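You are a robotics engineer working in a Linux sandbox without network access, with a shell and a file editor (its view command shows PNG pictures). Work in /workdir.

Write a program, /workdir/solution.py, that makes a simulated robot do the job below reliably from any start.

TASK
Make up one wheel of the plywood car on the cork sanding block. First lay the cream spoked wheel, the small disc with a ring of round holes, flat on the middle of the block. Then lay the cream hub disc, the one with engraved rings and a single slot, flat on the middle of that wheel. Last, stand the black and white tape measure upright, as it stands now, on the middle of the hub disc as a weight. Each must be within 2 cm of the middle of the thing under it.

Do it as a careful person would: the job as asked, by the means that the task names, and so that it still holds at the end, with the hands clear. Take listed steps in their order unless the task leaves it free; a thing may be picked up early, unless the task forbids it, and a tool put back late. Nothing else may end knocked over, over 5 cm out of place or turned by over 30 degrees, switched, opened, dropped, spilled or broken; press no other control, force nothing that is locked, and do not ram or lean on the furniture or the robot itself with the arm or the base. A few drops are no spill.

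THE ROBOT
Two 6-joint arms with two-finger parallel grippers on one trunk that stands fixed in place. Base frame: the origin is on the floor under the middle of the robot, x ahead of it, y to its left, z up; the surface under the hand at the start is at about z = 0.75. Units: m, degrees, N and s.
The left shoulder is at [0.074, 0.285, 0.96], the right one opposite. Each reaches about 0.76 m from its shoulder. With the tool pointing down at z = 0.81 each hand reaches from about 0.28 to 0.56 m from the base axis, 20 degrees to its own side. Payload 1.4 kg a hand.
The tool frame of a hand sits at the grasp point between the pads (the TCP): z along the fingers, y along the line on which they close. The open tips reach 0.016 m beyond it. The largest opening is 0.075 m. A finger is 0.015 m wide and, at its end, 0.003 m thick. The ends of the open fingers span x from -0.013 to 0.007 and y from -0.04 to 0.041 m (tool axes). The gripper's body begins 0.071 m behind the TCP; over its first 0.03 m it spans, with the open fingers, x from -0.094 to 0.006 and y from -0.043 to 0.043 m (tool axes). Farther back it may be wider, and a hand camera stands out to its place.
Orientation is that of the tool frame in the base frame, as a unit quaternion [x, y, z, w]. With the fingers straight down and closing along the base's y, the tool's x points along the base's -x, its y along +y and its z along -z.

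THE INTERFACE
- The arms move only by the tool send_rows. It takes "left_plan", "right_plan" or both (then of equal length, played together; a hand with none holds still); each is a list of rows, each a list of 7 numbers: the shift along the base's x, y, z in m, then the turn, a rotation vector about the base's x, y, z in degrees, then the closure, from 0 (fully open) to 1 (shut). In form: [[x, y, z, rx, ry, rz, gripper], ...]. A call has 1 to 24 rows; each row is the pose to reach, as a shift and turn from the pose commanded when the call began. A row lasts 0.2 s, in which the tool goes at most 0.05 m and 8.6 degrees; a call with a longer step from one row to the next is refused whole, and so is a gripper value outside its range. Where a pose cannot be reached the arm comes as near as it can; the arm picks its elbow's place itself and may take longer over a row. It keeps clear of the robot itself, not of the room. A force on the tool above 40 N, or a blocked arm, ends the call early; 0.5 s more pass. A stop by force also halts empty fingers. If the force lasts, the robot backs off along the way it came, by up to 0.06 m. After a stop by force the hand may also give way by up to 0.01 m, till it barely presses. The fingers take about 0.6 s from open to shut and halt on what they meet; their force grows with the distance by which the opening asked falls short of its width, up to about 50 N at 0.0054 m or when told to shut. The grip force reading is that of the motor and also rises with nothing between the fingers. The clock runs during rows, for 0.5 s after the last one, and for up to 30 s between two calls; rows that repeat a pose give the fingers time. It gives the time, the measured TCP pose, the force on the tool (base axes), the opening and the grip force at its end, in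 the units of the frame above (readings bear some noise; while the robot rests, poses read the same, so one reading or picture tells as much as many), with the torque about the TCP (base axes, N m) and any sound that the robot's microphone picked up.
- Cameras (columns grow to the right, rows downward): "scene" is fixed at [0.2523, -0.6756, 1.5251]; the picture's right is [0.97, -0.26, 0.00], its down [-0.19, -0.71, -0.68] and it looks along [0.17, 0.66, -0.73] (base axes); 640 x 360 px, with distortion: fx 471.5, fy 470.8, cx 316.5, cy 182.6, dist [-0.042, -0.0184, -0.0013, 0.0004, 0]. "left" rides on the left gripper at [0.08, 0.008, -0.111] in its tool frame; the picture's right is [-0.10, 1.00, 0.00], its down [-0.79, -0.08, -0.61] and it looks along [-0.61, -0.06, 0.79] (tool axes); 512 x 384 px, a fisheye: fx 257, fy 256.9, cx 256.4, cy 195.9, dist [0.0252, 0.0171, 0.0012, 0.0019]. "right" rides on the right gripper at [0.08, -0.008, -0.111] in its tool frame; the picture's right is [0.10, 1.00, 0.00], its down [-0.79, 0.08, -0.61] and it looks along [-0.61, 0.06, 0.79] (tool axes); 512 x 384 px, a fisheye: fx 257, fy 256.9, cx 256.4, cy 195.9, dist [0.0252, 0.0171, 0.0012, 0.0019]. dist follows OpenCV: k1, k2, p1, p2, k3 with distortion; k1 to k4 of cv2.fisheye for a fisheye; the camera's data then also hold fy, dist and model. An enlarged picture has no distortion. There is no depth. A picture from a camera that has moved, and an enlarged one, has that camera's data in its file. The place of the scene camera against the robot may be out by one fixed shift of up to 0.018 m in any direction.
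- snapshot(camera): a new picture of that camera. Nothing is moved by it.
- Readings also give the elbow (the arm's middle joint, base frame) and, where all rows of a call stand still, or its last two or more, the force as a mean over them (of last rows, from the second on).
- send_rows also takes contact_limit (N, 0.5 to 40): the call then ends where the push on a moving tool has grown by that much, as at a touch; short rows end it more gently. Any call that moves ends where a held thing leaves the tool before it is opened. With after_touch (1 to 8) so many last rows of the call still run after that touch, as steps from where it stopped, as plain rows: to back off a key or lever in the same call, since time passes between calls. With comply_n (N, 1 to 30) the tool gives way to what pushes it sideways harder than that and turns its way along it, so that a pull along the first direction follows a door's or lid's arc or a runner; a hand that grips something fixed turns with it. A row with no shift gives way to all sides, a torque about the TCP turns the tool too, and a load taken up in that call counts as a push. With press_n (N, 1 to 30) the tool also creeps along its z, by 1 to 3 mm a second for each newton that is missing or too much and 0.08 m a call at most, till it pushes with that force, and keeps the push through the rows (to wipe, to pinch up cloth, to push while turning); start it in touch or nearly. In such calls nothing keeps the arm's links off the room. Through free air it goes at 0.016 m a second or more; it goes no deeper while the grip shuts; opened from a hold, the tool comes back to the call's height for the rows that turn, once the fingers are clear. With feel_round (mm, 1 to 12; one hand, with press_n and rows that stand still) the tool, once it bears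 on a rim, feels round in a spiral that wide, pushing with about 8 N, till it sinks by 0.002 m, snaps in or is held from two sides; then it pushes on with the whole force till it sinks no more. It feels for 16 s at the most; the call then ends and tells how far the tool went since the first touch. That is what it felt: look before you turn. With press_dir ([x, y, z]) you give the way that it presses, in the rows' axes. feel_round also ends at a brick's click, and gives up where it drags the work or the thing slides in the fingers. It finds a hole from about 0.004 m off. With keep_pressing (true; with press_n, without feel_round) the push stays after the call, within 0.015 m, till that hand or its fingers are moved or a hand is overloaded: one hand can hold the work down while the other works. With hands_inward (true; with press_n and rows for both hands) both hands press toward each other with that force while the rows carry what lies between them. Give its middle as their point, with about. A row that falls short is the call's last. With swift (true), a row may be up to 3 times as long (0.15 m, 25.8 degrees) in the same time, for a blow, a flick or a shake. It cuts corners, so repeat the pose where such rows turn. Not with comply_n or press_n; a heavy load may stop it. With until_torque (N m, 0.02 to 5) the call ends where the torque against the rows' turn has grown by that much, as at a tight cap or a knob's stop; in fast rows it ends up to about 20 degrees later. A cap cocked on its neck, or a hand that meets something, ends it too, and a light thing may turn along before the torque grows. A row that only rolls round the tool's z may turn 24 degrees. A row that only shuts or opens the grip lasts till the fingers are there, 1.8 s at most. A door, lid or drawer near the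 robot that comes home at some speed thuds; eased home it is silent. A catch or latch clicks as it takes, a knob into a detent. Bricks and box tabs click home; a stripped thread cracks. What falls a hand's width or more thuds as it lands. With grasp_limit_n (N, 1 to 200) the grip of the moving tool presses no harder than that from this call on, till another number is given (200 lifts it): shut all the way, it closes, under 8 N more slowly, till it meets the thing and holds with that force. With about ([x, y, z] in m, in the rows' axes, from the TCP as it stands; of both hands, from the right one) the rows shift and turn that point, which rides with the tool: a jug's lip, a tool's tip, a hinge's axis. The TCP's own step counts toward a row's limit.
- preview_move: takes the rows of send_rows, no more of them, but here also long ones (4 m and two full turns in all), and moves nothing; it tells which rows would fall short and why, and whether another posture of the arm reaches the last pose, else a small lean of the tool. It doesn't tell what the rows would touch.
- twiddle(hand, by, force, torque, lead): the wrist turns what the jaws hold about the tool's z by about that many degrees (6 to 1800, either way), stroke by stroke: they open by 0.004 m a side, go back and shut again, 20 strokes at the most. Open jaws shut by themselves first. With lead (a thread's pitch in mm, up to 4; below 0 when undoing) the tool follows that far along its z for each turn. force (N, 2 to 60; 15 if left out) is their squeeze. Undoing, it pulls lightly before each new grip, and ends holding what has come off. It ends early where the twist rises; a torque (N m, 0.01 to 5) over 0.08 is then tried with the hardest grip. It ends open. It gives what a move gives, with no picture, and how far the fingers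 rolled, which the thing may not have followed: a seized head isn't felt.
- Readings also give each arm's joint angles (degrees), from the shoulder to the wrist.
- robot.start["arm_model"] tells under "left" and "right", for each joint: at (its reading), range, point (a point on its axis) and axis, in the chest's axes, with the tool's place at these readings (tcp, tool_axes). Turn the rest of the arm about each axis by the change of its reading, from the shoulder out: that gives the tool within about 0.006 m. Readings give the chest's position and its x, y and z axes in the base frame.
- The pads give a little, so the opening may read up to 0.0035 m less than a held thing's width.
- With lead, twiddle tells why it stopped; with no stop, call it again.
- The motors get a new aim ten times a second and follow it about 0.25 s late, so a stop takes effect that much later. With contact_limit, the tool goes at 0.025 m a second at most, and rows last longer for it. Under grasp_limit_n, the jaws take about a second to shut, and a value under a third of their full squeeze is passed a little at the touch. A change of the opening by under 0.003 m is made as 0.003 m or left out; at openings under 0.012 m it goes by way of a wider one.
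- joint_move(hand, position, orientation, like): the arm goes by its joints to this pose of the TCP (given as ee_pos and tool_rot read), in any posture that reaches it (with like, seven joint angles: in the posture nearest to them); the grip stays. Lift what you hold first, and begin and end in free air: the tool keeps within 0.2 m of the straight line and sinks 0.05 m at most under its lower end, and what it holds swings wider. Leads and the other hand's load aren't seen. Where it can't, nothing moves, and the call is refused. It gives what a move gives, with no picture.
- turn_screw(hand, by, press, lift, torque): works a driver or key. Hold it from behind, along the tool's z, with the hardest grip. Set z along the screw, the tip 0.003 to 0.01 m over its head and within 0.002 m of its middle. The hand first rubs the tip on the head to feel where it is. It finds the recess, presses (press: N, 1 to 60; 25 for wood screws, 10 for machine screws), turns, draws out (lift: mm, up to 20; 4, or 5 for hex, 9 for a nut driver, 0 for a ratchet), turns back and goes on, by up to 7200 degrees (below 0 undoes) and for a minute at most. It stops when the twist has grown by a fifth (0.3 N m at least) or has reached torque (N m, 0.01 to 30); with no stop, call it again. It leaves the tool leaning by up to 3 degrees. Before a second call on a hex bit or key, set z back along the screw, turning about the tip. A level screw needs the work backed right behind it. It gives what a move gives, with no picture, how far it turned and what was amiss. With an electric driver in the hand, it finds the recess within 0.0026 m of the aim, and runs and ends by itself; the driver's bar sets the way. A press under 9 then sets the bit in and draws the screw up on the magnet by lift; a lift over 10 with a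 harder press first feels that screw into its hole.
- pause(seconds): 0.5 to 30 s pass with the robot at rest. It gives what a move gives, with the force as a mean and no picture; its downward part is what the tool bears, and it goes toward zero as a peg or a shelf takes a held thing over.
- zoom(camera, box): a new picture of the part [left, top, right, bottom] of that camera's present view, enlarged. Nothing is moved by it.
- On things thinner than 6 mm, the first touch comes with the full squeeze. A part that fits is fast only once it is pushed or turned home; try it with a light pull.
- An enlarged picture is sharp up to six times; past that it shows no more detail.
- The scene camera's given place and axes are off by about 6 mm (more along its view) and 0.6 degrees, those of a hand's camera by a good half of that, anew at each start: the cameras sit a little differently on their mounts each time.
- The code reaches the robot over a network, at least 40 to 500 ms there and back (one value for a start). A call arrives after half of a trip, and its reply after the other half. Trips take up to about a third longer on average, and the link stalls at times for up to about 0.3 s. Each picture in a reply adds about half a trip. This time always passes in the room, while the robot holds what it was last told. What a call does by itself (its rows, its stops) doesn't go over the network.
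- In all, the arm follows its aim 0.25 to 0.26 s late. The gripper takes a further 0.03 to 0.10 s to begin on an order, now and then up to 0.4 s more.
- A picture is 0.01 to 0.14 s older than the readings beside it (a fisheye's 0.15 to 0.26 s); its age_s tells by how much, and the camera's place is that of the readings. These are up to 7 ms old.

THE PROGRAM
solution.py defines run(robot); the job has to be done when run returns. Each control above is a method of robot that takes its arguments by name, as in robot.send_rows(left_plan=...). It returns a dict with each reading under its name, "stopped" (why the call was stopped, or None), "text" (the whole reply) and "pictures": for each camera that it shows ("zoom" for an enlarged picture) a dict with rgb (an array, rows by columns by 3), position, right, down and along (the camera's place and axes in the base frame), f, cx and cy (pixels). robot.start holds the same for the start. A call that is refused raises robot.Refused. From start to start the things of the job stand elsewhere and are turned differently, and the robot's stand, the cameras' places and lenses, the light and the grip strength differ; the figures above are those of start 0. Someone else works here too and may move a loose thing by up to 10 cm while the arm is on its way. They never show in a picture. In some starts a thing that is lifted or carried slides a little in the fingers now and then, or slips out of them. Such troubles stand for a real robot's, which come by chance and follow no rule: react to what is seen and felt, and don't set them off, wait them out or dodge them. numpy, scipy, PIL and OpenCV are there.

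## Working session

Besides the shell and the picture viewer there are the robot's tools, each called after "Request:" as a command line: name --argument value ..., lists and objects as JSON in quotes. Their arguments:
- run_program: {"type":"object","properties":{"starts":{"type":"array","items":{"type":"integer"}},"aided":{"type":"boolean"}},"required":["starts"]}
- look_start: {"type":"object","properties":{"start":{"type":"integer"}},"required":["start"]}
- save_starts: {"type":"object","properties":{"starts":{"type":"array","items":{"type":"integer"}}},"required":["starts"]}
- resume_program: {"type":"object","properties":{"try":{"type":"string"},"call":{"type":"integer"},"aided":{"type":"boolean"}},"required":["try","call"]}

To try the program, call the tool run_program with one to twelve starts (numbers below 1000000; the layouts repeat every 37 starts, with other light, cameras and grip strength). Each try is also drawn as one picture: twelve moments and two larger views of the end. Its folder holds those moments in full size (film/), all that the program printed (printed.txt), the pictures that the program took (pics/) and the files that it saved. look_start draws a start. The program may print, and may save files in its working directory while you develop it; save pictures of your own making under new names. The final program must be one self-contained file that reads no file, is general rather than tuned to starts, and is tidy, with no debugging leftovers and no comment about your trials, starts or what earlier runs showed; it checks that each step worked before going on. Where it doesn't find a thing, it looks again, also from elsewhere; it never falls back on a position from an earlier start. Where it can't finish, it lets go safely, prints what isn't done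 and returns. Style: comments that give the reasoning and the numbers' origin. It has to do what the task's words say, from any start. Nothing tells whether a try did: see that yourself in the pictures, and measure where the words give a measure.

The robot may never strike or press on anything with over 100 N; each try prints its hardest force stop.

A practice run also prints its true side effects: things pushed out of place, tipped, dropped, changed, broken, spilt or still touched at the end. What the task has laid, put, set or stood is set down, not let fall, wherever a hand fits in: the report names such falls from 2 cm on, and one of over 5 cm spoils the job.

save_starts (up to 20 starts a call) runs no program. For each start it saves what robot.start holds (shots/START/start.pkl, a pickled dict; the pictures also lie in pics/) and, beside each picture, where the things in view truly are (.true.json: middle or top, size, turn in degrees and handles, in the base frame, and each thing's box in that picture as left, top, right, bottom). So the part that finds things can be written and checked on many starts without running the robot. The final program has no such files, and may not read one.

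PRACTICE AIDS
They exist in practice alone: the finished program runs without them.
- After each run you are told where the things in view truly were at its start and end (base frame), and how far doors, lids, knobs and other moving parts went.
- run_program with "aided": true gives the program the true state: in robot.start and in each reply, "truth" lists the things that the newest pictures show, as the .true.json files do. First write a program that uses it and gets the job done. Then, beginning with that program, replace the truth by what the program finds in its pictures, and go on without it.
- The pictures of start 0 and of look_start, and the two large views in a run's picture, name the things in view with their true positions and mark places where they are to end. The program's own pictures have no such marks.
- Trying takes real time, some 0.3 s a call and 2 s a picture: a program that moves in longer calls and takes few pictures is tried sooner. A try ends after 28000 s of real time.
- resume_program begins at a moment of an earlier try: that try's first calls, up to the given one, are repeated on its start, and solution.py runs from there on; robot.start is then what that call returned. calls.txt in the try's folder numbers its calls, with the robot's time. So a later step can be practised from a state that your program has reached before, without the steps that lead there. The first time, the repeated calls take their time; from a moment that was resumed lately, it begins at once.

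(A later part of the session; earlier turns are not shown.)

```bash
cd /workdir && cat src/a_head.py src/c_arm.py
```

```text
"""Stack the spoked wheel, the hub disc and the tape measure on the cork sanding block.

The discs are 3 mm thick, so they are pinched by their rims with both fingertips resting on
the mat. That needs the hand level to about a degree, while its readings are 2 to 6 degrees
out. So every close picture of a disc, whose outline gives its place and its plane, goes into
a running calibration of that arm, and every grasp and release is aimed by the hand's own
camera just before it is made. Lengths are in m, angles in degrees unless they are joints'.
"""
import copy
from collections import Counter, namedtuple
from contextlib import suppress

import cv2
import numpy as np
from scipy import ndimage
from scipy.optimize import least_squares, minimize
from scipy.spatial.transform import Rotation

BLOCK, WHEEL, HUB, TAPE = STACK = ["sanding block", "spoked wheel", "hub disc", "tape measure"]
DISCS = (WHEEL, HUB)

# The table's height is the one given for the robot; the things' sizes are measured.
TABLE = 0.75
PLY = 0.003
SIZE = {BLOCK: np.array([0.110, 0.062, 0.030]), WHEEL: np.array([0.03074, 0.03074, PLY]),
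        HUB: np.array([0.0303, 0.0303, PLY]), TAPE: np.array([0.069, 0.033, 0.0676])}
CLUTTER = TABLE + 0.085  # the half-built car, the tallest thing on the mat, is 78 mm high
SAFE = TABLE + 0.14  # a TCP this high clears the finished stack (102 mm) with its fingertips

# The gripper in its tool frame, from its data sheet: a fingertip ends in a flat edge along x.
OPENING = 0.075
TIP_Z = 0.016
TIP_X = 0.006  # the corner of that edge which faces the hand's camera
PAD_CORNER = np.array([0.006, 0.0, 0.0133])  # the corner that shows in pictures lies a bit higher
# A finger's cross-sections as measured in pictures: z, its least x, its thickness.
FINGER = [(0.016, -0.006, 0.003), (-0.007, -0.031, 0.009), (-0.031, -0.057, 0.02),
          (-0.04, -0.094, 0.024), (-0.066, -0.094, 0.027)]
UP = np.array([0.0, 0.0, 1.0])
REACHED = 1e-4  # a pose missed by less than this is in reach

Pose = namedtuple("Pose", "point yaw lean")  # TCP; lean tips the fingers about the closing line
Thing = namedtuple("Thing", "name point rot")  # its middle and its axes


class Trouble(Exception):
    """A step did not come off; its text says what was seen or felt."""


def unit(v):
    return v / np.linalg.norm(v, axis=-1, keepdims=True)


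def turned(matrices, vectors):
    return np.einsum("...ij,...j->...i", matrices, vectors)


def ramp(values, zero, one):
    return np.clip((values - zero) / (one - zero), 0, 1)


def grid(*axes):
    return np.stack(np.meshgrid(*axes, indexing="ij"), -1).reshape(-1, len(axes))


def circle(normal, count):
    """Unit vectors round a normal."""
    a = unit(np.cross(normal, [0.0, 1.0, 0.0]))
    angles = np.linspace(0, 2 * np.pi, count, endpoint=False)[:, None]
    return np.cos(angles) * a + np.sin(angles) * np.cross(normal, a)


def tool_axes(yaw, lean):
    """The tool's axes with the closing line level; at 0, 0 the fingers point straight down."""
    angles = np.stack(np.broadcast_arrays(yaw, 180.0 - np.asarray(lean)), -1)
    return Rotation.from_euler("ZY", angles, degrees=True).as_matrix()


def heading(yaw):
    return np.array([np.cos(np.radians(yaw)), np.sin(np.radians(yaw)), 0.0])


def bearing(vector):
    return np.degrees(np.arctan2(vector[1], vector[0]))


def tilt(normal):
    return np.degrees(np.arctan2(np.hypot(normal[0], normal[1]), abs(normal[2])))


def apart(a, b):
    """Distance as seen from above."""
    return float(np.hypot(a[0] - b[0], a[1] - b[1]))


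def at_height(point, z):
    return np.array([point[0], point[1], z])


def shifted(pose, shift):
    return pose._replace(point=pose.point + shift)


def between(start, end, shares):
    return [Pose(*(a + (b - a) * share for a, b in zip(start, end))) for share in shares]


def corners(thing):
    """Corners of a thing's convex shape: a box, a disc, or the tape measure's arch."""
    if thing.name == BLOCK:
        points = grid([-1, 1], [-1, 1], [-1, 1])
    elif thing.name == TAPE:
        arch = np.radians(np.arange(0, 181, 15))
        side = [*zip(np.cos(arch), np.sin(arch)), (-1, -0.9), (-0.9, -1), (0.9, -1), (1, -0.9)]
        points = np.array([[x * size, y, z * size] for x, z in side  # its edges have a 3 mm bevel
                           for y, size in [(-1, 0.906), (-0.8, 1), (0.8, 1), (1, 0.906)]])
    else:
        points = np.vstack([circle(UP, 16) - UP, circle(UP, 16) + UP])
    return thing.point + (points * SIZE[thing.name] / 2) @ thing.rot.T


def top(thing):
    return at_height(thing.point, thing.point[2] + SIZE[thing.name][2] / 2)


def foot(thing):
    return at_height(thing.point, thing.point[2] - SIZE[thing.name][2] / 2)


def distance_to(thing, points):
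    beyond = np.abs((points - thing.point) @ thing.rot)
    if thing.name in DISCS:
        beyond[..., 0], beyond[..., 1] = np.hypot(beyond[..., 0], beyond[..., 1]), 0
    return np.linalg.norm(np.maximum(beyond - SIZE[thing.name] / 2, 0), axis=-1)


def gripper_parts(gap, margin):
    """Corners of convex pieces of the gripper, in the tool frame."""
    parts = [grid([TIP_X + margin, -0.094], np.linspace(-0.065, 0.065, 5), [-0.056 + margin, -0.1])]
    for side in (-1, 1):
        cuts = [grid([TIP_X + margin, x - margin], side * (gap / 2 + np.array([-margin, thick + margin])), [z])
                for z, x, thick in FINGER]
        parts += [np.vstack(pair) for pair in zip(cuts, cuts[1:])]
    return parts


def gripper_points(gap):
    """Points all over the fingers, the body's underside and the camera, in the tool frame."""
    depths, backs, thicks = np.array(FINGER)[::-1].T
    points = [grid(np.linspace(TIP_X, -0.094, 7), np.linspace(-0.065, 0.065, 7), [-0.056]),
              grid([0.03, 0.065, 0.095], [-0.02, 0.02], [-0.097])]
    for z in np.linspace(TIP_Z, -0.04, 9):
        faces = gap / 2 + np.array([0, np.interp(z, depths, thicks)])
        points.append(grid(np.linspace(TIP_X, np.interp(z, depths, backs), 6), np.r_[faces, -faces], [z]))
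    return np.vstack(points)


# ---------------------------------------------------------------------------- an arm

Sighting = namedtuple("Sighting", "q place rot middle normal height blur spot")


class Arm:
    """One arm: its kinematics, its calibration, and moves to true poses."""

    JOINTS = [0, 1, 3, 4, 5, 6]  # the third of the seven readings is a dummy
    # How far each joint at least trails its command through friction (three quarters of
    # the usual lag, so that adding it never overshoots).
    LAG = np.radians([0.14, 0.6, 0.3, 0.22, 0.1, 0.15])
    STIFFNESS = np.array([80, 80, 80, 30, 10, 10])  # N m a radian, from the sag under a load
    # Expected size of the errors: joint zeros (mostly at the wrist), a shift of the whole
    # arm, and the turn and shift of the camera on its mount.
    SPREAD = np.r_[np.radians([0.7, 0.7, 0.7, 4, 4, 4]), [0.007] * 3,
                   np.radians([0.4] * 3), [0.003] * 3]

    def __init__(self, robot, side):
        self.robot, self.side, self.outward = robot, side, 1 if side == "left" else -1
        start = robot.start
        model, chest = start["arm_model"][side], np.array(start["chest position"])
        self.q_model = np.radians(model["at"])[self.JOINTS]
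        self.pivots = np.array(model["point"])[self.JOINTS] + chest
        self.axes = unit(np.array(model["axis"])[self.JOINTS])
        self.tcp = np.array(model["tcp"]) + chest
        self.tool = Rotation.from_matrix(np.array(model["tool_axes"]).T).as_matrix()
        # Keep 3 degrees off the joints' ends, and the elbow bent: a straight arm is unsteady.
        self.limits = np.radians(np.array(model["range"])[self.JOINTS] + [3, -3])
        self.limits[2, 0] = np.radians(28)
        self.neutral = self.q_model * [0, 1, 1, 1, 1, 0]
        self.errors = np.zeros(len(self.SPREAD))
        self.sightings, self.tip_rays, self.last_disc = [], None, None
        self.gap, self.held = OPENING, None  # the held thing is kept in the tool frame
        self.note(start)
        self.q_aim, self.at_rest = self.q.copy(), True
        self.first_view = View(start["pictures"][side], self)

    # -- kinematics

    def chain(self, q):
        """TCP, tool axes, Jacobian and joint places for rows of joint angles."""
        rot, shift = np.tile(np.eye(3), (len(q), 1, 1)), np.zeros((len(q), 3))
        axes, pivots = [], []
        for axis, pivot, angle in zip(self.axes, self.pivots, (q - self.q_model).T):
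            axes.append(rot @ axis)
            pivots.append(rot @ pivot + shift)
            rot = rot @ Rotation.from_rotvec(np.outer(angle, axis)).as_matrix()
            shift = pivots[-1] - rot @ pivot
        point = rot @ self.tcp + shift
        axes, pivots = np.stack(axes, 1), np.stack(pivots, 1)
        jacobian = np.concatenate([np.cross(axes, point[:, None] - pivots), axes], 2)
        return point, rot @ self.tool, jacobian.transpose(0, 2, 1), pivots

    def true_chain(self, q, errors=None):
        """The same with the calibration; it leaves the TCP's start place nearly as read."""
        errors = self.errors if errors is None else errors
        point, rot, jacobian, pivots = self.chain(np.vstack([q, self.q_model]) + errors[:6])
        shift = errors[6:9] + self.tcp - point[-1]
        return point[:-1] + shift, rot[:-1], jacobian[:-1], pivots[:-1] + shift

    def solve(self, points, rots, chain, seed=None):
        """Joint angles for rows of poses, and by how much each is missed. Place goes before
        turn: a degree counts as about a millimetre."""
        q = np.tile(self.neutral if seed is None else seed, (len(points), 1))
        low, high = self.limits.T if seed is None else (seed - 0.1, seed + 0.1)
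        weights = np.array([1, 1, 1, 0.05, 0.05, 0.05])
        for _ in range(40):
            point, rot, jacobian, _ = chain(q)
            turn = Rotation.from_matrix(rots @ rot.transpose(0, 2, 1)).as_rotvec()
            miss, jacobian = np.c_[points - point, turn] * weights, jacobian * weights[:, None]
            if np.abs(miss).max() < 1e-6:
                break
            # Damped by the miss, or it would swing about where a pose is out of reach.
            damping = (2e-5 + 0.2 * np.linalg.norm(miss[:, :3], axis=1))[:, None, None] * np.eye(6)
            for _ in range(3):  # a joint that would pass its end stays, and the others make up for it
                back = jacobian.transpose(0, 2, 1)
                step = np.linalg.solve(back @ jacobian + damping, back @ miss[..., None])[..., 0]
                jacobian = jacobian * ~(((q <= low) & (step < 0)) | ((q >= high) & (step > 0)))[:, None]
            step /= np.maximum(1, np.abs(step).max(1, keepdims=True) / 0.3)
            q = np.clip(q + step, low, high)
        return q, np.abs(miss).max(1)

    def joints_for(self, poses):
        points, yaws, leans = (np.array(column, float) for column in zip(*poses))
        return self.solve(points, tool_axes(yaws, leans), self.true_chain)

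    def frame(self):
        """The true TCP and tool axes."""
        point, rot, _, _ = self.true_chain(self.q[None])
        return point[0], rot[0]

    def pose(self):
        point, rot = self.frame()
        yaw = np.degrees(np.arctan2(-rot[0, 1], rot[1, 1]))
        return Pose(point, yaw, np.degrees(np.arctan2(rot[:, 2] @ heading(yaw), -rot[2, 2])))

    def note(self, reply):
        """Take in the readings; the pose is read more finely than the joint angles are."""
        self.reply = reply
        rot = Rotation.from_quat(reply[self.side + "_tool_rot"]).as_matrix()
        seed = np.radians(reply[self.side + "_joint angles"])[self.JOINTS]
        point = np.array(reply[self.side + "_ee_pos"])
        self.q = self.solve(point[None], rot[None], self.chain, seed)[0][0]
        self.width = reply[self.side + "_gripper_width"]

    # -- calibration

    def mounted(self, picture):
        """The picture's camera in the tool frame, as read."""
        point, rot, _, _ = self.chain(self.q[None])
        return rot[0].T @ (picture["position"] - point[0]), rot[0].T @ camera_axes(picture)

    def cameras(self, q, places, rots, errors=None):
        """True places and axes of the camera for rows of joint angles and read mounts."""
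        errors = self.errors if errors is None else errors
        point, rot, _, _ = self.true_chain(q, errors)
        mount = Rotation.from_rotvec(errors[9:12]).as_matrix()
        return point + turned(rot, places + errors[12:15]), rot @ mount @ rots

    def outlook(self):
        """The camera as it stands now, for aiming an enlarged picture."""
        view = copy.copy(self.first_view)
        view.q = self.q
        return view

    def learn(self, disc, height):
        """Calibrate on a disc whose top lies level at that height."""
        distance = np.linalg.norm(disc.middle)
        slant = np.linalg.norm(np.cross(disc.middle / distance, disc.facing))
        # An outline gives the tilt to about 0.12 degrees at 0.16 m and a slant of 30 degrees.
        blur = np.radians(0.12) * max(1, distance / 0.16 * 0.5 / max(slant, 0.05))
        self.sightings.append(Sighting(disc.view.q, *disc.view.mount, disc.middle, disc.facing,
                                       height, blur, len(self.sightings)))
        self.calibrate()
        last, self.last_disc = self.last_disc, disc
        if last and last.name == disc.name and apart(last.thing().point, disc.thing().point) < 0.008:
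            self.sightings[-1] = self.sightings[-1]._replace(spot=self.sightings[-2].spot)
            self.calibrate()  # it has not been moved, so the two sightings must agree

    def calibrate(self):
        """Fit the errors so that the discs seen lie level, each at its height and in one
        place, and so that the fingertips are where the camera sees them."""
        spots = sorted({s.spot for s in self.sightings})
        if spots:
            q, places, rots, middles, normals, heights, blur, spot = (
                np.array(column) for column in zip(*self.sightings))
            member = np.equal.outer(spot, spots).astype(float)

        def misfit(scaled):
            errors, parts = scaled * self.SPREAD, [scaled]
            if self.tip_rays is not None:
                place, rays, pads = self.tip_rays
                rays = Rotation.from_rotvec(errors[9:12]).apply(rays)
                parts.append(np.cross(pads - place - errors[12:15], rays).ravel() / 1e-4)
            if spots:
                place, rot = self.cameras(q, places, rots, errors)
                seen = place + turned(rot, middles)
                means = member.T @ seen / member.sum(0)[:, None]
                # The joints' play leaves some 0.6 mm that no calibration takes up.
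                parts += [(seen - member @ means)[:, :2].ravel() / 6e-4,
                          (seen[:, 2] - heights) / 6e-4,
                          (turned(rot, normals)[:, :2] / blur[:, None]).ravel()]
            return np.concatenate(parts)

        fit = least_squares(misfit, self.errors / self.SPREAD, loss="soft_l1", f_scale=3)
        self.errors = fit.x * self.SPREAD

    # -- moves

    def play(self, aims, rest=1, **options):
        """Send the arm through rows of joint angles, as shifts and turns of the tool."""
        path, self.at_rest = [self.q_aim], False
        for aim in aims:
            point, rot, _, _ = self.chain(np.array([path[-1], aim]))
            turn = np.degrees(Rotation.from_matrix(rot[1] @ rot[0].T).magnitude())
            # A row may go 0.05 m and 8.6 degrees; leave room for the curve between two aims.
            count = int(max(np.linalg.norm(point[1] - point[0]) / 0.042, turn / 7)) + 1
            path += list(np.linspace(path[-1], aim, count + 1)[1:])
        path += [path[-1]] * rest
        for first in range(0, len(path) - 1, 20):  # 20 rows keep a call's turn under 180 degrees
            part = np.array(path[first:first + 21])
            point, rot, _, _ = self.chain(part)
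            turns = Rotation.from_matrix(rot[1:] @ rot[0].T).as_rotvec(degrees=True)
            rows = np.c_[point[1:] - point[0], turns, np.full(len(turns), 1 - self.gap / OPENING)]
            self.note(self.robot.send_rows(**{self.side + "_plan": rows.tolist()}, **options))
            if self.reply["stopped"]:
                self.q_aim = self.q.copy()  # after a stop the command lies about at the tool
                raise Trouble(f"the {self.side} arm {self.reply['stopped']}")
            self.q_aim = part[-1]

    def glide(self, *poses, speed=0.15):
        """Go along straight lines through the poses, easing in and out of each, and lead each
        joint by its lag in the direction in which it last turned."""
        steps, last = [], self.pose()
        for pose in poses:
            turn = np.hypot(pose.yaw - last.yaw, pose.lean - last.lean)
            count = int(max(np.linalg.norm(pose.point - last.point) / (0.2 * speed), turn / 5)) + 2
            steps += between(last, pose, np.sin(np.linspace(0, np.pi / 2, count + 1)[1:]) ** 2)
            last = pose
        q, leads = self.joints_for(steps)[0], [np.zeros(6)]
        for change in np.diff(np.vstack([self.q, q]), axis=0):
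            leads.append(np.clip(leads[-1] + change / np.radians(0.1), -1, 1))
        self.play(q + self.LAG * leads[1:] + self.sag(q))
        return q[-1]

    def come_to_rest(self):
        """The soft arm sways by a centimetre for a second or two after a move, far more than
        its motors read, so a picture is only good for measuring once they stand quite still."""
        for _ in range(3):
            if not self.at_rest:
                before = self.frame()[0]
                self.note(self.robot.pause(seconds=0.5))
                self.at_rest = np.linalg.norm(self.frame()[0] - before) < 0.0005

    def travel(self, pose):
        """Go to a high pose, rising clear of everything first."""
        here = self.pose()
        rise = [shifted(here, (SAFE - here.point[2]) * UP)] if here.point[2] < SAFE - 0.015 else []
        self.glide(*rise, pose)

    def sag(self, q):
        """How far the joints give under the tape measure, which weighs about 2 N."""
        weight = 2.0 if self.held and self.held.name == TAPE else 0.0
        return self.chain(q)[2][:, 2] * weight / self.STIFFNESS

    def settle(self, pose, within=0.001, speed=0.15):
        """Go there, then work off what friction has left, joint by joint."""
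        goal = self.glide(pose, speed=speed)
        point, rot, _, _ = self.true_chain(goal[None])
        sag = self.sag(goal[None])[0]
        for _ in range(6):
            now, axes = self.frame()
            turn = np.degrees(Rotation.from_matrix(axes @ rot[0].T).magnitude())
            if np.linalg.norm(now - point[0]) < within and turn < 500 * within:  # 0.5 degrees a mm
                break
            miss = goal - self.q
            way = np.sign(miss)
            pushed = goal + sag + way * np.maximum(way * (self.q_aim - sag - self.q), self.LAG)
            self.play([np.where(np.abs(miss) > np.radians(0.04), pushed, self.q_aim)])

    def sink(self, depth):
        """Put the command lower by that much; on a surface each mm presses with about 0.5 N."""
        point, rot, _, _ = self.true_chain(self.q_aim[None])
        depths = np.linspace(0, depth, int(abs(depth) / 0.004) + 2)[1:]
        points = point - np.outer(depths, UP)
        self.play(self.solve(points, np.repeat(rot, len(points), 0), self.true_chain, self.q_aim)[0])

    def holds(self):
        return bool(self.held) and abs(self.width - SIZE[self.held.name][1]) < 0.006

    def jaws(self, gap, **options):
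        self.gap, self.last_disc = gap, None
        self.play([self.q_aim], rest=2, **options)
```

```bash
cd /workdir && cat src/d_bench.py
```

```text
# ---------------------------------------------------------------------------- the bench

MIDDLE, EVERYWHERE = np.array([0.42, 0.0, TABLE + PLY]), 0.46  # all that the two arms can reach
NEARBY = 0.14  # someone may move a thing by 0.1 m, and an uncalibrated look is 0.04 m out
SIDES = [(0, 0), (40, 10), (-40, 20), (20, 25), (-20, 5)]  # the hand's turn and lean for a look


class Bench:
    """What is known of the things, and the looks that keep it up to date."""

    def __init__(self, robot):
        self.robot = robot
        self.arms = [Arm(robot, "left"), Arm(robot, "right")]
        self.things = {}  # where each was last seen
        self.stacked = 0  # how many have been seen in their place on the block
        self.clear_views = {arm: [] for arm in self.arms}

    def other(self, arm):
        return self.arms[1 - self.arms.index(arm)]

    def support(self, name, point):
        """The height of what a thing at that place rests on."""
        block = self.things.get(BLOCK)
        if name == BLOCK or not block or distance_to(block, at_height(point, block.point[2])) > 0:
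            return TABLE
        under = min(self.stacked, STACK.index(name) - 1) if apart(point, block.point) < 0.02 else 0
        return top(block)[2] + under * PLY

    def on_block(self, name):
        return name in self.things and self.support(name, self.things[name].point) > TABLE

    def summit(self):
        """Where the next thing belongs."""
        return top(self.things[BLOCK]) + self.stacked * PLY * UP

    # -- reading pictures

    def snapshot(self, arm=None):
        camera = arm.side if arm else "scene"
        return View(self.robot.snapshot(camera=camera)["pictures"][camera], arm)

    def zoom(self, view, points):
        reply = self.robot.zoom(camera=view.arm.side if view.arm else "scene", box=view.box(points))
        return View(reply["pictures"]["zoom"], view.arm)

    def close_up(self, view, point, reach):
        """The disc in an enlarged picture of that place, or None."""
        close = self.zoom(view, point + (reach + 0.018) * circle(UP, 8))
        return next(filter(None, (read_disc(close, *spot) for spot in round_spots(close, point, reach, 3))), None)

    def gauge(self, disc):
        """Note a disc that lies on something; if it lies as expected, calibrate the arm on it."""
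        arm, seen = disc.view.arm, disc.thing()
        height = self.support(disc.name, seen.point) + PLY
        if height > TABLE + SIZE[BLOCK][2] + 1.5 * PLY:
            # The wheel shows past the hub that lies on it and so falsifies the outline's size
            # and tilt. Only the direction holds; the height is known.
            eye = disc.view.camera()[0]
            point = eye + (top(seen) - eye) * (height - eye[2]) / (top(seen)[2] - eye[2])
            DBG("disc on disc", top(seen) * 1000, round(tilt(seen.rot[:, 2]), 2), point * 1000)
            seen = Thing(disc.name, point - PLY / 2 * UP, np.eye(3))
        elif arm:
            # What is unexpected narrows from the arm's raw error down to less than a ply.
            count = len(arm.sightings)
            if (abs(top(seen)[2] - height) < max(0.002, 0.03 / (1 + 2 * count))
                    and tilt(seen.rot[:, 2]) < max(2, 12 / (1 + count))):
                arm.learn(disc, height)
            DBG("disc", arm.side, disc.name, "raw", top(seen) * 1000, round(tilt(seen.rot[:, 2]), 2), "cal", top(disc.thing()) * 1000, round(tilt(disc.thing().rot[:, 2]), 2), len(arm.sightings) > count)
            seen = disc.thing()
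        self.things[disc.name] = seen
        return seen

    def spot_discs(self, view, names, centre, reach):
        """Note and return those of the named discs that a fresh picture shows near there."""
        seen = {}
        for point, _ in round_spots(view, centre, reach):
            disc = len(seen) < len(names) and self.close_up(view, point, 0.012)
            if disc and disc.name in names and disc.name not in seen:
                seen[disc.name] = self.gauge(disc)
        return seen

    def spot_solid(self, view, name, centre, reach):
        floors = {TABLE, self.summit()[2]} if name == TAPE and BLOCK in self.things else {TABLE}
        fits = [(share, fit) for floor in floors
                for share, fit in Silhouette(view, name, at_height(centre, floor + SIZE[name][2] / 2),
                                             reach).search(np.eye(3))
                if share > 0.3 and abs(self.support(name, fit.point) - floor) < 0.01]
        if not fits:
            return None
        share, self.things[name] = max(fits, key=lambda pair: pair[0])
        DBG("solid", view.arm.side if view.arm else "scene", name, self.things[name].point * 1000, round(bearing(self.things[name].rot[:, 0])), round(share, 2))
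        return self.things[name]

    def spot(self, view, name):
        """Whether the picture shows the thing anywhere."""
        find, names = (self.spot_discs, [name]) if name in DISCS else (self.spot_solid, name)
        return bool(find(view, names, MIDDLE, EVERYWHERE))

    def inspect(self, arm, discs, centre):
        """A picture from where the hand is, and what it shows of the block, the tape measure
        and the named discs near that centre."""
        arm.come_to_rest()
        view, seen = self.snapshot(arm), {}
        # The block comes first, as it tells what the others rest on.
        for name in (BLOCK, TAPE):
            if name in self.things and not (arm.held and arm.held.name == name):
                seen[name] = self.spot_solid(view, name, self.things[name].point, NEARBY)
        if discs:
            seen.update(self.spot_discs(view, discs, centre, NEARBY))
        seen = {name: thing for name, thing in seen.items() if thing}
        self.note_clear(view, seen.values())
        return view, seen

    def bare_cream(self, view, thing):
        """The area in which a lower disc shows on the block beside the topmost thing."""
        plan = Plan(view, top(self.things[BLOCK]), 0.04)
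        beside = np.zeros(plan.known.shape, np.uint8)
        cv2.circle(beside, (40, 40), 27, 1, -1)  # stays 4 mm inside the block's long edges
        outline = cv2.convexHull(np.int32(plan.pixels(corners(thing)).round()))
        cv2.fillConvexPoly(beside, outline, 0)
        cv2.polylines(beside, [outline], True, 0, 7)  # 3 mm for the outline's error
        cream = creaminess(cv2.GaussianBlur(plan.rgb, (0, 0), 1.0))
        cork = likeness(plan.rgb, BLOCK) > 0.9
        pale = (cream > 2 * np.median(cream[cork])) & (np.abs(blueness(plan.rgb)) < 0.15)
        # The opening takes out the cork's own pale grains.
        return ndimage.binary_opening(pale * beside * plan.known, np.ones((3, 3))).sum() * plan.STEP ** 2

    # -- room to move in

    def note_clear(self, view, things):
        """Keep each pixel's distance from the clutter: all but the mat and the given things."""
        clear = np.uint8(blueness(cv2.GaussianBlur(view.rgb, (0, 0), 0.7)) > 0.28)
        for thing in things:
            outline = cv2.convexHull(np.int32(view.pixels(corners(thing)).round()))
            cv2.fillConvexPoly(clear, outline, 1)
            cv2.polylines(clear, [outline], True, 1, 5)
        known = view.open_part() > 0
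        distance = cv2.distanceTransform(clear | ~known, cv2.DIST_L2, 3)
        self.clear_views[view.arm].append((view, np.where(known, distance, -1)))

    def clearance(self, arm, points):
        """How far points surely are from the clutter, or -1 where no picture shows them.
        A point is free if any picture shows the mat behind it."""
        best = np.full(points.shape[:-1], -1.0)
        for view, distance in self.clear_views[arm][-8:]:
            place, rot = view.camera()
            local = (points - place) @ rot
            pixels = np.clip(view.lens(local).round(), 0, np.array(distance.shape[::-1]) - 1).astype(int)
            free = distance[pixels[..., 1], pixels[..., 0]]
            best = np.maximum(best, np.where(free < 0, -1, free * np.linalg.norm(local, axis=-1) / view.focal[0]))
        return best

    def crowding(self, arm, poses, shape, moved):
        """For each pose, how near the points of a shape (tool frame) come to anything but the
        moved thing: 0 is clear, 10 and more is likely to touch."""
        places, yaws, leans = (np.array(column, float) for column in zip(*poses))
        points = places[:, None] + turned(tool_axes(yaws, leans)[:, None], shape)
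        heights, cost = points[..., 2], np.zeros(len(poses))
        for name, thing in self.things.items():
            upper = self.support(name, thing.point) + SIZE[name][2]
            on_top = name != TAPE and heights.min(1) > upper - 0.003
            margin = 0.007 if name in DISCS else 0.015
            if name != moved:
                cost += np.where(on_top, 0, 30 * ramp(distance_to(thing, points).min(1), margin, 0) ** 2)
        if self.clear_views[arm]:
            clearance = self.clearance(arm, points)
            near = np.where(clearance < 0, 0.1, ramp(clearance, 0.007, 0) ** 2)
            # Near the mat a point that is not seen free is in the clutter; higher up it may
            # only lie in front of flat parts, so there it takes many points to count.
            cost += 12 * (near * (heights < TABLE + 0.006)).max(1) + 0.4 * (near * (heights < CLUTTER)).sum(1)
        return cost

    # -- going to look

    def park(self, arm):
        """Out to its own side, where the other arm and its camera do not reach."""
        pose = Pose(np.array([0.27, 0.42 * arm.outward, TABLE + 0.2]), 20 * arm.outward, 0)
        if apart(arm.pose().point, pose.point) > 0.05:
            arm.travel(pose)

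    def look_from(self, arm, name, turn, least_lean):
        """Inspect a thing from a high pose whose fingers point just short of it, turned by so
        much from the arm's own direction and leaning no more than the reach needs."""
        point = self.things[name].point
        yaw = bearing(point - arm.pivots[0]) + turn
        poses = [Pose(at_height(point, SAFE) - (0.015 + (SAFE - TABLE) * np.tan(np.radians(lean))) * heading(yaw),
                      yaw, lean) for lean in range(least_lean, 41, 5)]
        self.park(self.other(arm))
        arm.travel(poses[np.maximum(arm.joints_for(poses)[1], REACHED).argmin()])
        # Halfway up the block, the discs on it and those on the mat both seem near their size.
        return self.inspect(arm, DISCS if name == BLOCK else [name] * (name in DISCS), point)

    def look(self, arm, name, also=None):
        """Look at a thing from one side after another, till it and the other named one show.
        Returns the last picture that shows it, with all that is in that picture."""
        found = None
        for side in SIDES[:3]:
            before = self.things[name].point
            view, seen = self.look_from(arm, name, *side)
            if name in seen:
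                found = view, seen
                # If it was moved meanwhile, this was a look from far aside, which is not exact.
                if (also or name) in seen and apart(seen[name].point, before) < 0.04:
                    break
        if not found:
            del self.things[name]
            raise Trouble(f"the {name} is no longer where it was")
        return found

    def get_ready(self, arm):
        """Calibrate an arm: on its fingertips against bare mat, then on a disc from three sides."""
        for out in (0.3, 0.2, 0.1, 0.4):
            if arm.tip_rays is None:
                self.park(self.other(arm))
                arm.travel(Pose(np.array([0.27, out * arm.outward, SAFE]), 0, 0))
                point, rot = arm.frame()
                tips = point + grid([TIP_X], [-0.05, 0.05], [TIP_Z]) @ rot.T
                arm.tip_rays = tip_rays(self.zoom(arm.outlook(), tips))
                arm.calibrate()
                DBG("tips", arm.side, arm.tip_rays is not None, arm.errors[12:] * 1000)
        for name in sorted(DISCS, key=lambda name: apart(self.things[name].point, arm.pivots[0])):
            for side in SIDES:
                if len(arm.sightings) >= 3:
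                    return
                self.look_from(arm, name, *side)
        for name in DISCS:
            del self.things[name]
        raise Trouble(f"the {arm.side} hand's camera shows no disc where it was")

    def search(self, name):
        """Find a thing anywhere: by the scene camera, else by each hand from high above."""
        if self.spot(self.snapshot(), name):
            return
        for arm in self.arms:
            self.park(arm)
        if self.spot(self.snapshot(), name):
            return
        for x, out, lean in [(0.36, 0.12, 0), (0.42, 0.25, 15), (0.42, 0.0, 15), (0.27, 0.2, 0)]:
            for arm in self.arms:
                arm.travel(Pose(np.array([x, out * arm.outward, TABLE + 0.22]), 0, lean))
                arm.come_to_rest()
                if self.spot(self.snapshot(arm), name):
                    return
                self.park(arm)
        raise Trouble(f"no camera shows the {name}")
```

```bash
cd /workdir && cat runs/019_start156/out.txt | cut -c1-220 | head -120; ls runs/019_start156
```

```text
[1] solid scene sanding block [362.2  44.4 765. ] 64 0.66
[7] solid scene tape measure [373.1 196.5 783.8] 144 0.33
[10] tips left False [0. 0. 0.]
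[12] tips left False [0. 0. 0.]
[14] tips left False [0. 0. 0.]
[16] tips left True [-1.  -1.3 -2.8]
[20] solid left sanding block [364.2  55.4 765. ] 60 0.97
[21] disc left spoked wheel raw [473.    3.9 753.4] 3.49 cal [478.7  -2.9 753. ] 0.01 True
[24] solid left sanding block [365.2  51.3 765. ] 59 0.92
[24] solid left tape measure [386.1 206.9 783.8] 175 0.5
[26] disc left spoked wheel raw [476.3  -0.2 752.6] 0.62 cal [476.5   0.6 753. ] 0.09 True
[30] solid left sanding block [366.3  54.3 765. ] 62 0.77
[31] disc left spoked wheel raw [476.7   2.6 750.2] 0.38 cal [476.2   1.2 751.6] 0.08 True
[35] tips right True [ 2.3 -0.7 -4.9]
[38] solid right sanding block [361.3  57.4 765. ] 60 0.91
[38] solid right tape measure [378.3 223.  783.8] 174 0.52
[39] disc right hub disc raw [490.4 -97.7 752.2] 2.51 cal [ 494.7 -103.2  753. ] 0.01 True
[42] solid right sanding block [370.1  44.9 765. ] 58 0.82
[43] disc right hub disc raw [ 495.1 -105.6  753.4] 0.45 cal [ 496.3 -101.5  753.2] 0.02 True
[48] disc right hub disc raw [ 495.6 -102.7  753.4] 0.43 cal [ 496.  -101.9  753.1] 0.07 True
[48] STEP spoked wheel arm costs [2.9 7.3] t 59.3
[52] solid left sanding block [360.7  47.8 765. ] 62 0.86
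[52] solid left tape measure [374.9 200.2 783.8] -2 0.56
[53] disc left spoked wheel raw [473.4  -1.9 752.1] 0.36 cal [474.5   1.4 752.6] 0.14 True
[57]  review 0 [0. 0. 0.] tilt 0.0 cream 0
[61] disc left spoked wheel raw [476.    3.8 752.5] 0.06 cal [476.1   3.8 752.6] 0.05 True
[61]  grip left 2.7 [475.1   4.4 766.6] -30 15
[66] disc left spoked wheel raw [476.6   1.3 752.7] 0.12 cal [475.8   1.6 752.6] 0.08 True
[76]   touch miss along, across, up [-0.4  1.2 -0. ] tool [ 2.5 -1.2 15.3] roll 0.03 F [-3.1, 3.5, 4.1]
[77]   width 0.03
[77]  put [361.3  47.5 797. ] -30 1.0
[77]   routes [1.  2.  2.1 3.1 3.9 4.9]
[79]   held spoked wheel moved [ 0.1 -0.1 -0.1] at [473.   -0.1 794.8] tilt 0.2 0.03 False
[82] solid left sanding block [364.9  49.5 765. ] 62 0.76
[82] solid left tape measure [373.1 199.7 783.8] 3 0.73
[82] FAULT fires ('drop', 'spoked wheel', [-0.045, 0.0, 0.0])
Trouble: the spoked wheel has slipped out of the fingers
[87] STEP spoked wheel arm costs [34. 32.] t 108.6
[91] solid right sanding block [364.3 -45.6 765. ] 63 0.94
[92] disc right spoked wheel raw [293.4  79.5 754.7] 0.63 cal [293.6  79.6 753.7] 0.35 True
[97] solid right sanding block [366.6 -46.7 765. ] 62 0.85
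[98] disc right hub disc raw [ 496.  -103.   752.8] 0.13 cal [ 495.9 -103.3  752.9] 0.08 True
[102]  review 0 [0. 0. 0.] tilt 0.0 cream 0
[105] solid right sanding block [362.1 -46.2 765. ] 61 0.9
[105] solid right tape measure [374.4 198.3 783.8] 2 0.49
[106] disc right spoked wheel raw [293.6  79.9 754.1] 0.37 cal [293.5  79.7 753.8] 0.31 True
[106]  grip right 0.0 [294.   80.6 766.8] 60 0
[111] disc right spoked wheel raw [293.   80.8 754. ] 0.23 cal [292.4  80.3 753.8] 0.18 True
[122]   touch miss along, across, up [ 0.7  0.2 -0.6] tool [ 1.7 -0.2 13.9] roll -0.09 F [-1.8, -4.1, 3.1]
[123]   width 0.0302
[123]  put [363.1 -44.4 796. ] 60 0.0
[123]   routes [1.  2.  2.1 3.1 3.9 4.9]
[125]   held spoked wheel moved [-0.3  0.5  0. ] at [291.9  81.2 795.1] tilt 0.4 0.0302 False
Trouble: the right arm stopped in row 7 (right hand): the held thing left the tool; the commanded pose is now the measured one
[128] STEP spoked wheel arm costs [6.8 4.8] t 154.4
[131] solid right sanding block [363.9 -48.7 765. ] 61 0.88
[132] disc right hub disc raw [ 495.4 -106.2  752.4] 0.13 cal [ 495.2 -106.3  752.5] 0.13 True
[133] disc right spoked wheel raw [303.9  43.6 752.7] 0.17 cal [303.9  43.6 752.8] 0.15 True
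[133]  review 0 [0. 0. 0.] tilt 0.0 cream 0
[136] solid right sanding block [361.5 -46.8 765. ] 61 0.87
[137] disc right spoked wheel raw [300.5  44.7 752.6] 0.16 cal [300.9  45.  752.7] 0.18 True
[137]  grip right 0.0 [301.6  45.7 765.7] 50 0
[141] solid right sanding block [362.2 -45.1 765. ] 61 0.83
[142] disc right spoked wheel raw [301.1  45.6 753. ] 0.15 cal [301.   45.3 753. ] 0.14 True
[147]   touch miss along, across, up [ 3.2 -0.3 -0.5] tool [ 4.3  0.3 14.1] roll -0.18 F [-0.2, -0.5, 3.4]
[153]   touch miss along, across, up [-0.5 -0.5 -0.6] tool [ 0.6  0.5 14. ] roll -0.01 F [2.5, 1.7, 5.3]
[154]   width 0.03
[154]  put [362.4 -44.8 796.1] 50 0.1
[154]   routes [1.  2.  2.1 3.1 3.9 4.9]
[156]   held spoked wheel moved [-0.1  0.7 -0.3] at [301.9  45.9 795.4] tilt 0.1 0.03 False
[159] solid right sanding block [364.3 -45.5 765. ] 62 0.89
[160]   held spoked wheel moved [-0.  -0.5 -0.4] at [319.7  -8.4 797.8] tilt 0.2 0.03 False
[165]   release miss [1.4 1.5 2.3] F [-0.5, 1.0, 0.9]
[170] solid right sanding block [364.2 -47.9 765. ] 62 0.78
[171] disc right hub disc raw [ 495.8 -104.5  752.6] 0.15 cal [ 495.7 -104.5  752.7] 0.14 True
[172] disc right spoked wheel raw [366.5 -45.1 782.1] 0.07 cal [366.5 -45.1 782.2] 0.06 True
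[172]  review 1 [ 2.3  2.8 15.7] tilt 0.1 cream 0
[172] STEP hub disc arm costs [13.   0.7] t 200.5
[175] solid right sanding block [364.3 -51.8 765. ] 61 0.8
[175] solid right tape measure [373.4 191.7 783.8] 2 0.41
[176] disc right hub disc raw [ 495.7 -105.5  752.4] 0.22 cal [ 495.7 -105.4  752.4] 0.21 True
[176]  grip right 0.7 [ 496.1 -105.3  765.9] 20 5
[181] disc right hub disc raw [ 494.4 -103.1  752.6] 0.2 cal [ 494.6 -103.   752.7] 0.17 True
[189]   touch miss along, across, up [-0.2  0.2 -0.4] tool [ 1.5 -0.3 14.5] roll 0.3 F [-3.3, -1.2, 3.7]
[190]   width 0.0293
[190]  put [364.8 -51.7 799.5] 20 0.4
[190]   routes [1.  3.  2.1 3.6 3.9 4.9]
[192]   held hub disc moved [-0.2  0.2 -0.2] at [ 495.9 -103.   798.3] tilt 0.2 0.0293 False
[195] solid right sanding block [362.3 -49.1 765. ] 62 0.73
[195] solid right tape measure [369.9 191.4 783.8] 129 0.32
[196] disc right spoked wheel raw [365.3 -43.8 782.2] 0.07 cal [365.  -44.  782.3] 0.05 True
[197]   held hub disc moved [-0.1 -0.1  0.3] at [ 384.6 -103.6  799.5] tilt 0.6 0.0293 False
[201]   release miss [1.5 0.5 2.6] F [-1.3, -0.8, 2.3]
[206] solid right sanding block [362.5 -46.2 765. ] 63 0.75
[207] disc on disc [367.2 -42.3 784.9] 0.06 [366.8 -42.7 786. ]
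[211]  review 2 [ 4.4  3.5 19.5] tilt 0.0 cream 0
[211] STEP tape measure arm costs [1.5 inf] t 242.0
[215] solid left sanding block [363.9 -41.5 765. ] 63 0.75
[216] disc on disc [368.4 -38.7 787.1] 0.38 [368.8 -39.2 786. ]
[220]  review 2 [ 4.9  2.3 19.5] tilt 0.0 cream 0
[223] solid left sanding block [369. -34. 765.] -118 0.66
[223] solid left tape measure [373.3 202.5 783.8] -178 0.82
[223]  grip left 1.7 [373.3 202.5 791.8] 1.7663453130863331 10
[227] solid left sanding block [364.5 -37.3 765. ] 64 0.67
[227] solid left tape measure [374.5 201.5 783.8] 180 0.88
[228]   clasp [374.3 201.7 783.8] -179.9 0.9
[236]   clasp [374.1 200.5 783.8] -180.0 0.91
[237]   width 0.0318
[237]  put [364.  -37.3 827.2] 0 0.9
[237]   routes [ 1.  13.8  2.1 17.3  3.9 23.6]
Trouble: the left arm stopped in row 8 (left hand): the held thing left the tool; the commanded pose is now the measured one
[241] STEP tape measure arm costs [5.3 inf] t 279.4
[244] solid left sanding block [364.  -41.9 765. ] 63 0.76
[245] disc on disc [368.4 -39.1 787.2] 0.38 [368.8 -39.6 786. ]
[249]  review 2 [ 4.8  2.3 19.5] tilt 0.0 cream 0
[252] solid left sanding block [366.6 -34.4 765. ] -116 0.61
[252] solid left tape measure [374.5 203.9 783.8] 0 0.81
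[252]  grip left 1.3 [374.5 203.9 791.8] -0.27501880946879 5
[256] solid left sanding block [363.9 -37.7 765. ] 65 0.68
[256] solid left tape measure [375.4 203.  783.8] 179 0.86
calls.txt
film
film.png
log.pkl
out.txt
pics
printed.txt
solution.py
```

```bash
cd /workdir && cat dev/calls.py | head -30; python dev/calls.py 019_start156 left 78 92; python dev/calls.py 019_start156 right 82 92; sed -n 80,95p runs/019_start156/calls.txt | cut -c1-250; cat dev/mkinject.py
```

```text
import sys, pickle, numpy as np
np.set_printoptions(precision=1, suppress=True, linewidth=200)
log = pickle.load(open(f"runs/{sys.argv[1]}/log.pkl", "rb"))
side = sys.argv[2]
for i in range(int(sys.argv[3]), int(sys.argv[4]) + 1):
    n, k, r = log[i]
    rows = k.get(side + "_plan")
    print(i, n, len(rows) if rows else "", r.get("time_s"), np.array(r.get(side + "_ee_pos", [0])) * 1000, r.get(side + "_joint angles"), r.get(side + "_ft_force"), r.get(side + "_gripper_width"), r.get("stopped") or "", [p.get("age_s") for p in r.get("pictures", {}).values()])
78 send_rows 7 93.2 [478.8   2.  810.1] [35.5, 64.4, 0.0, 43.8, 60.3, 90.7, 1.6] [0.0, 0.5, -2.0] 0.03  []
79 zoom  None [0] None None None  [0.185]
80 send_rows 11 96.1 [388.7  99.4 809.3] [31.6, 32.9, 0.0, 101.4, 34.3, 90.1, -2.0] [3.9, -2.6, -0.8] 0.03  []
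81 pause  97.2 [388.7  99.5 809.3] [31.6, 32.9, 0.0, 101.4, 34.3, 90.1, -2.0] [3.7, -3.0, -1.8] 0.03  []
82 snapshot  None [0] None None None  [0.183]
83 send_rows 8 99.7 [324.5  56.5 809.3] [42.7, 28.1, 0.0, 109.1, 31.5, 92.4, 8.5] [3.0, -1.4, -0.8] 0.03  []
84 send_rows 3 101.1 [324.1  56.8 809. ] [42.7, 28.1, 0.0, 109.2, 31.5, 92.4, 8.5] [3.4, -2.1, -1.6] 0.046  []
85 send_rows 3 104.8 [324.   56.6 809.1] [42.8, 28.1, 0.0, 109.2, 31.5, 92.4, 8.7] [1.9, -0.8, -1.0] 0.0  []
86 send_rows 3 106.2 [324.1  56.6 809.1] [42.7, 28.1, 0.0, 109.2, 31.5, 92.4, 8.7] [0.6, -0.9, -1.0] 0.039  []
87 send_rows 9 108.6 [323.7  57.4 884.6] [42.7, 21.1, 0.0, 100.6, 47.3, 92.3, 8.6] [0.4, -0.6, -1.9] 0.039  []
88 send_rows 15 112.6 [268.7 403.4 946.9] [-25.0, 5.0, 0.0, 107.7, 71.1, 89.5, -8.5] [-2.9, -2.4, -2.0] 0.075  []
89 send_rows  117.0 [268.8 404.1 947.5] [-25.2, 5.0, 0.0, 107.5, 71.2, 89.5, -8.7] [-2.6, -1.6, -0.6] 0.075  []
90 pause  118.1 [268.9 404.2 947.5] [-25.2, 5.0, 0.0, 107.5, 71.2, 89.5, -8.7] [-1.9, -2.1, -1.8] 0.075  []
91 snapshot  None [0] None None None  [0.244]
92 zoom  None [0] None None None  [0.252]
82 snapshot  None [0] None None None  [0.183]
83 send_rows  99.7 [ 275.8 -415.5  950.1] [-28.3, 5.2, 0.0, 106.2, 69.8, 88.4, -4.9] [-1.0, 1.7, 0.5] 0.075  []
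84 send_rows  101.1 [ 275.8 -415.5  950.1] [-28.3, 5.2, 0.0, 106.2, 69.8, 88.4, -4.9] [-1.5, 1.2, 0.6] 0.075  []
85 send_rows  104.8 [ 275.8 -415.5  950.1] [-28.3, 5.2, 0.0, 106.2, 69.8, 88.4, -4.9] [-1.8, 2.3, -0.4] 0.075  []
86 send_rows  106.2 [ 275.8 -415.5  950.1] [-28.3, 5.2, 0.0, 106.2, 69.9, 88.4, -4.9] [-1.4, 0.9, -0.2] 0.075  []
87 send_rows  108.6 [ 275.9 -415.6  950.1] [-28.3, 5.3, 0.0, 106.2, 69.9, 88.4, -4.9] [-1.8, 2.2, -1.5] 0.075  []
88 send_rows  112.6 [ 275.9 -415.6  950.1] [-28.4, 5.3, 0.0, 106.2, 69.9, 88.4, -4.9] [-1.7, -0.3, 0.6] 0.075  []
89 send_rows 19 117.0 [352.4  37.8 891.3] [48.2, 58.2, 0.0, 38.4, 84.4, 88.2, 2.9] [-5.3, -5.8, -0.9] 0.075  []
90 pause  118.1 [352.4  37.8 891.3] [48.2, 58.2, 0.0, 38.4, 84.4, 88.2, 2.9] [-4.8, -5.8, -1.8] 0.075  []
91 snapshot  None [0] None None None  [0.244]
92 zoom  None [0] None None None  [0.252]
80 96.1 s send_rows
81 97.2 s pause
82 97.2 s snapshot
83 99.7 s send_rows
84 101.1 s send_rows
85 104.8 s send_rows
86 106.2 s send_rows
87 108.6 s send_rows
88 112.6 s send_rows
89 117.0 s send_rows
90 118.1 s pause
91 118.1 s snapshot
92 118.5 s zoom
93 118.6 s zoom
94 118.8 s zoom
95 121.3 s send_rows
import sys,glob,pickle
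faults=eval(sys.argv[1]); out=[]
for s,f in faults.items():
    d=[d for d in sorted(glob.glob('runs/0*/')) if __import__('os').path.exists(d+'log.pkl') and int(d.split('start')[1][:-1])%37==s%37][-1]
    log=pickle.load(open(d+'log.pkl','rb'))
    c=[t for t in log[0][2]['truth'] if t['name']=='sanding block'][0]['centre']
    out.append((c,f))
open('solution.py','w').write(open('dev/core.py').read()+open('dev/inject.py').read().replace('FAULTS_HERE',repr(out)))
```

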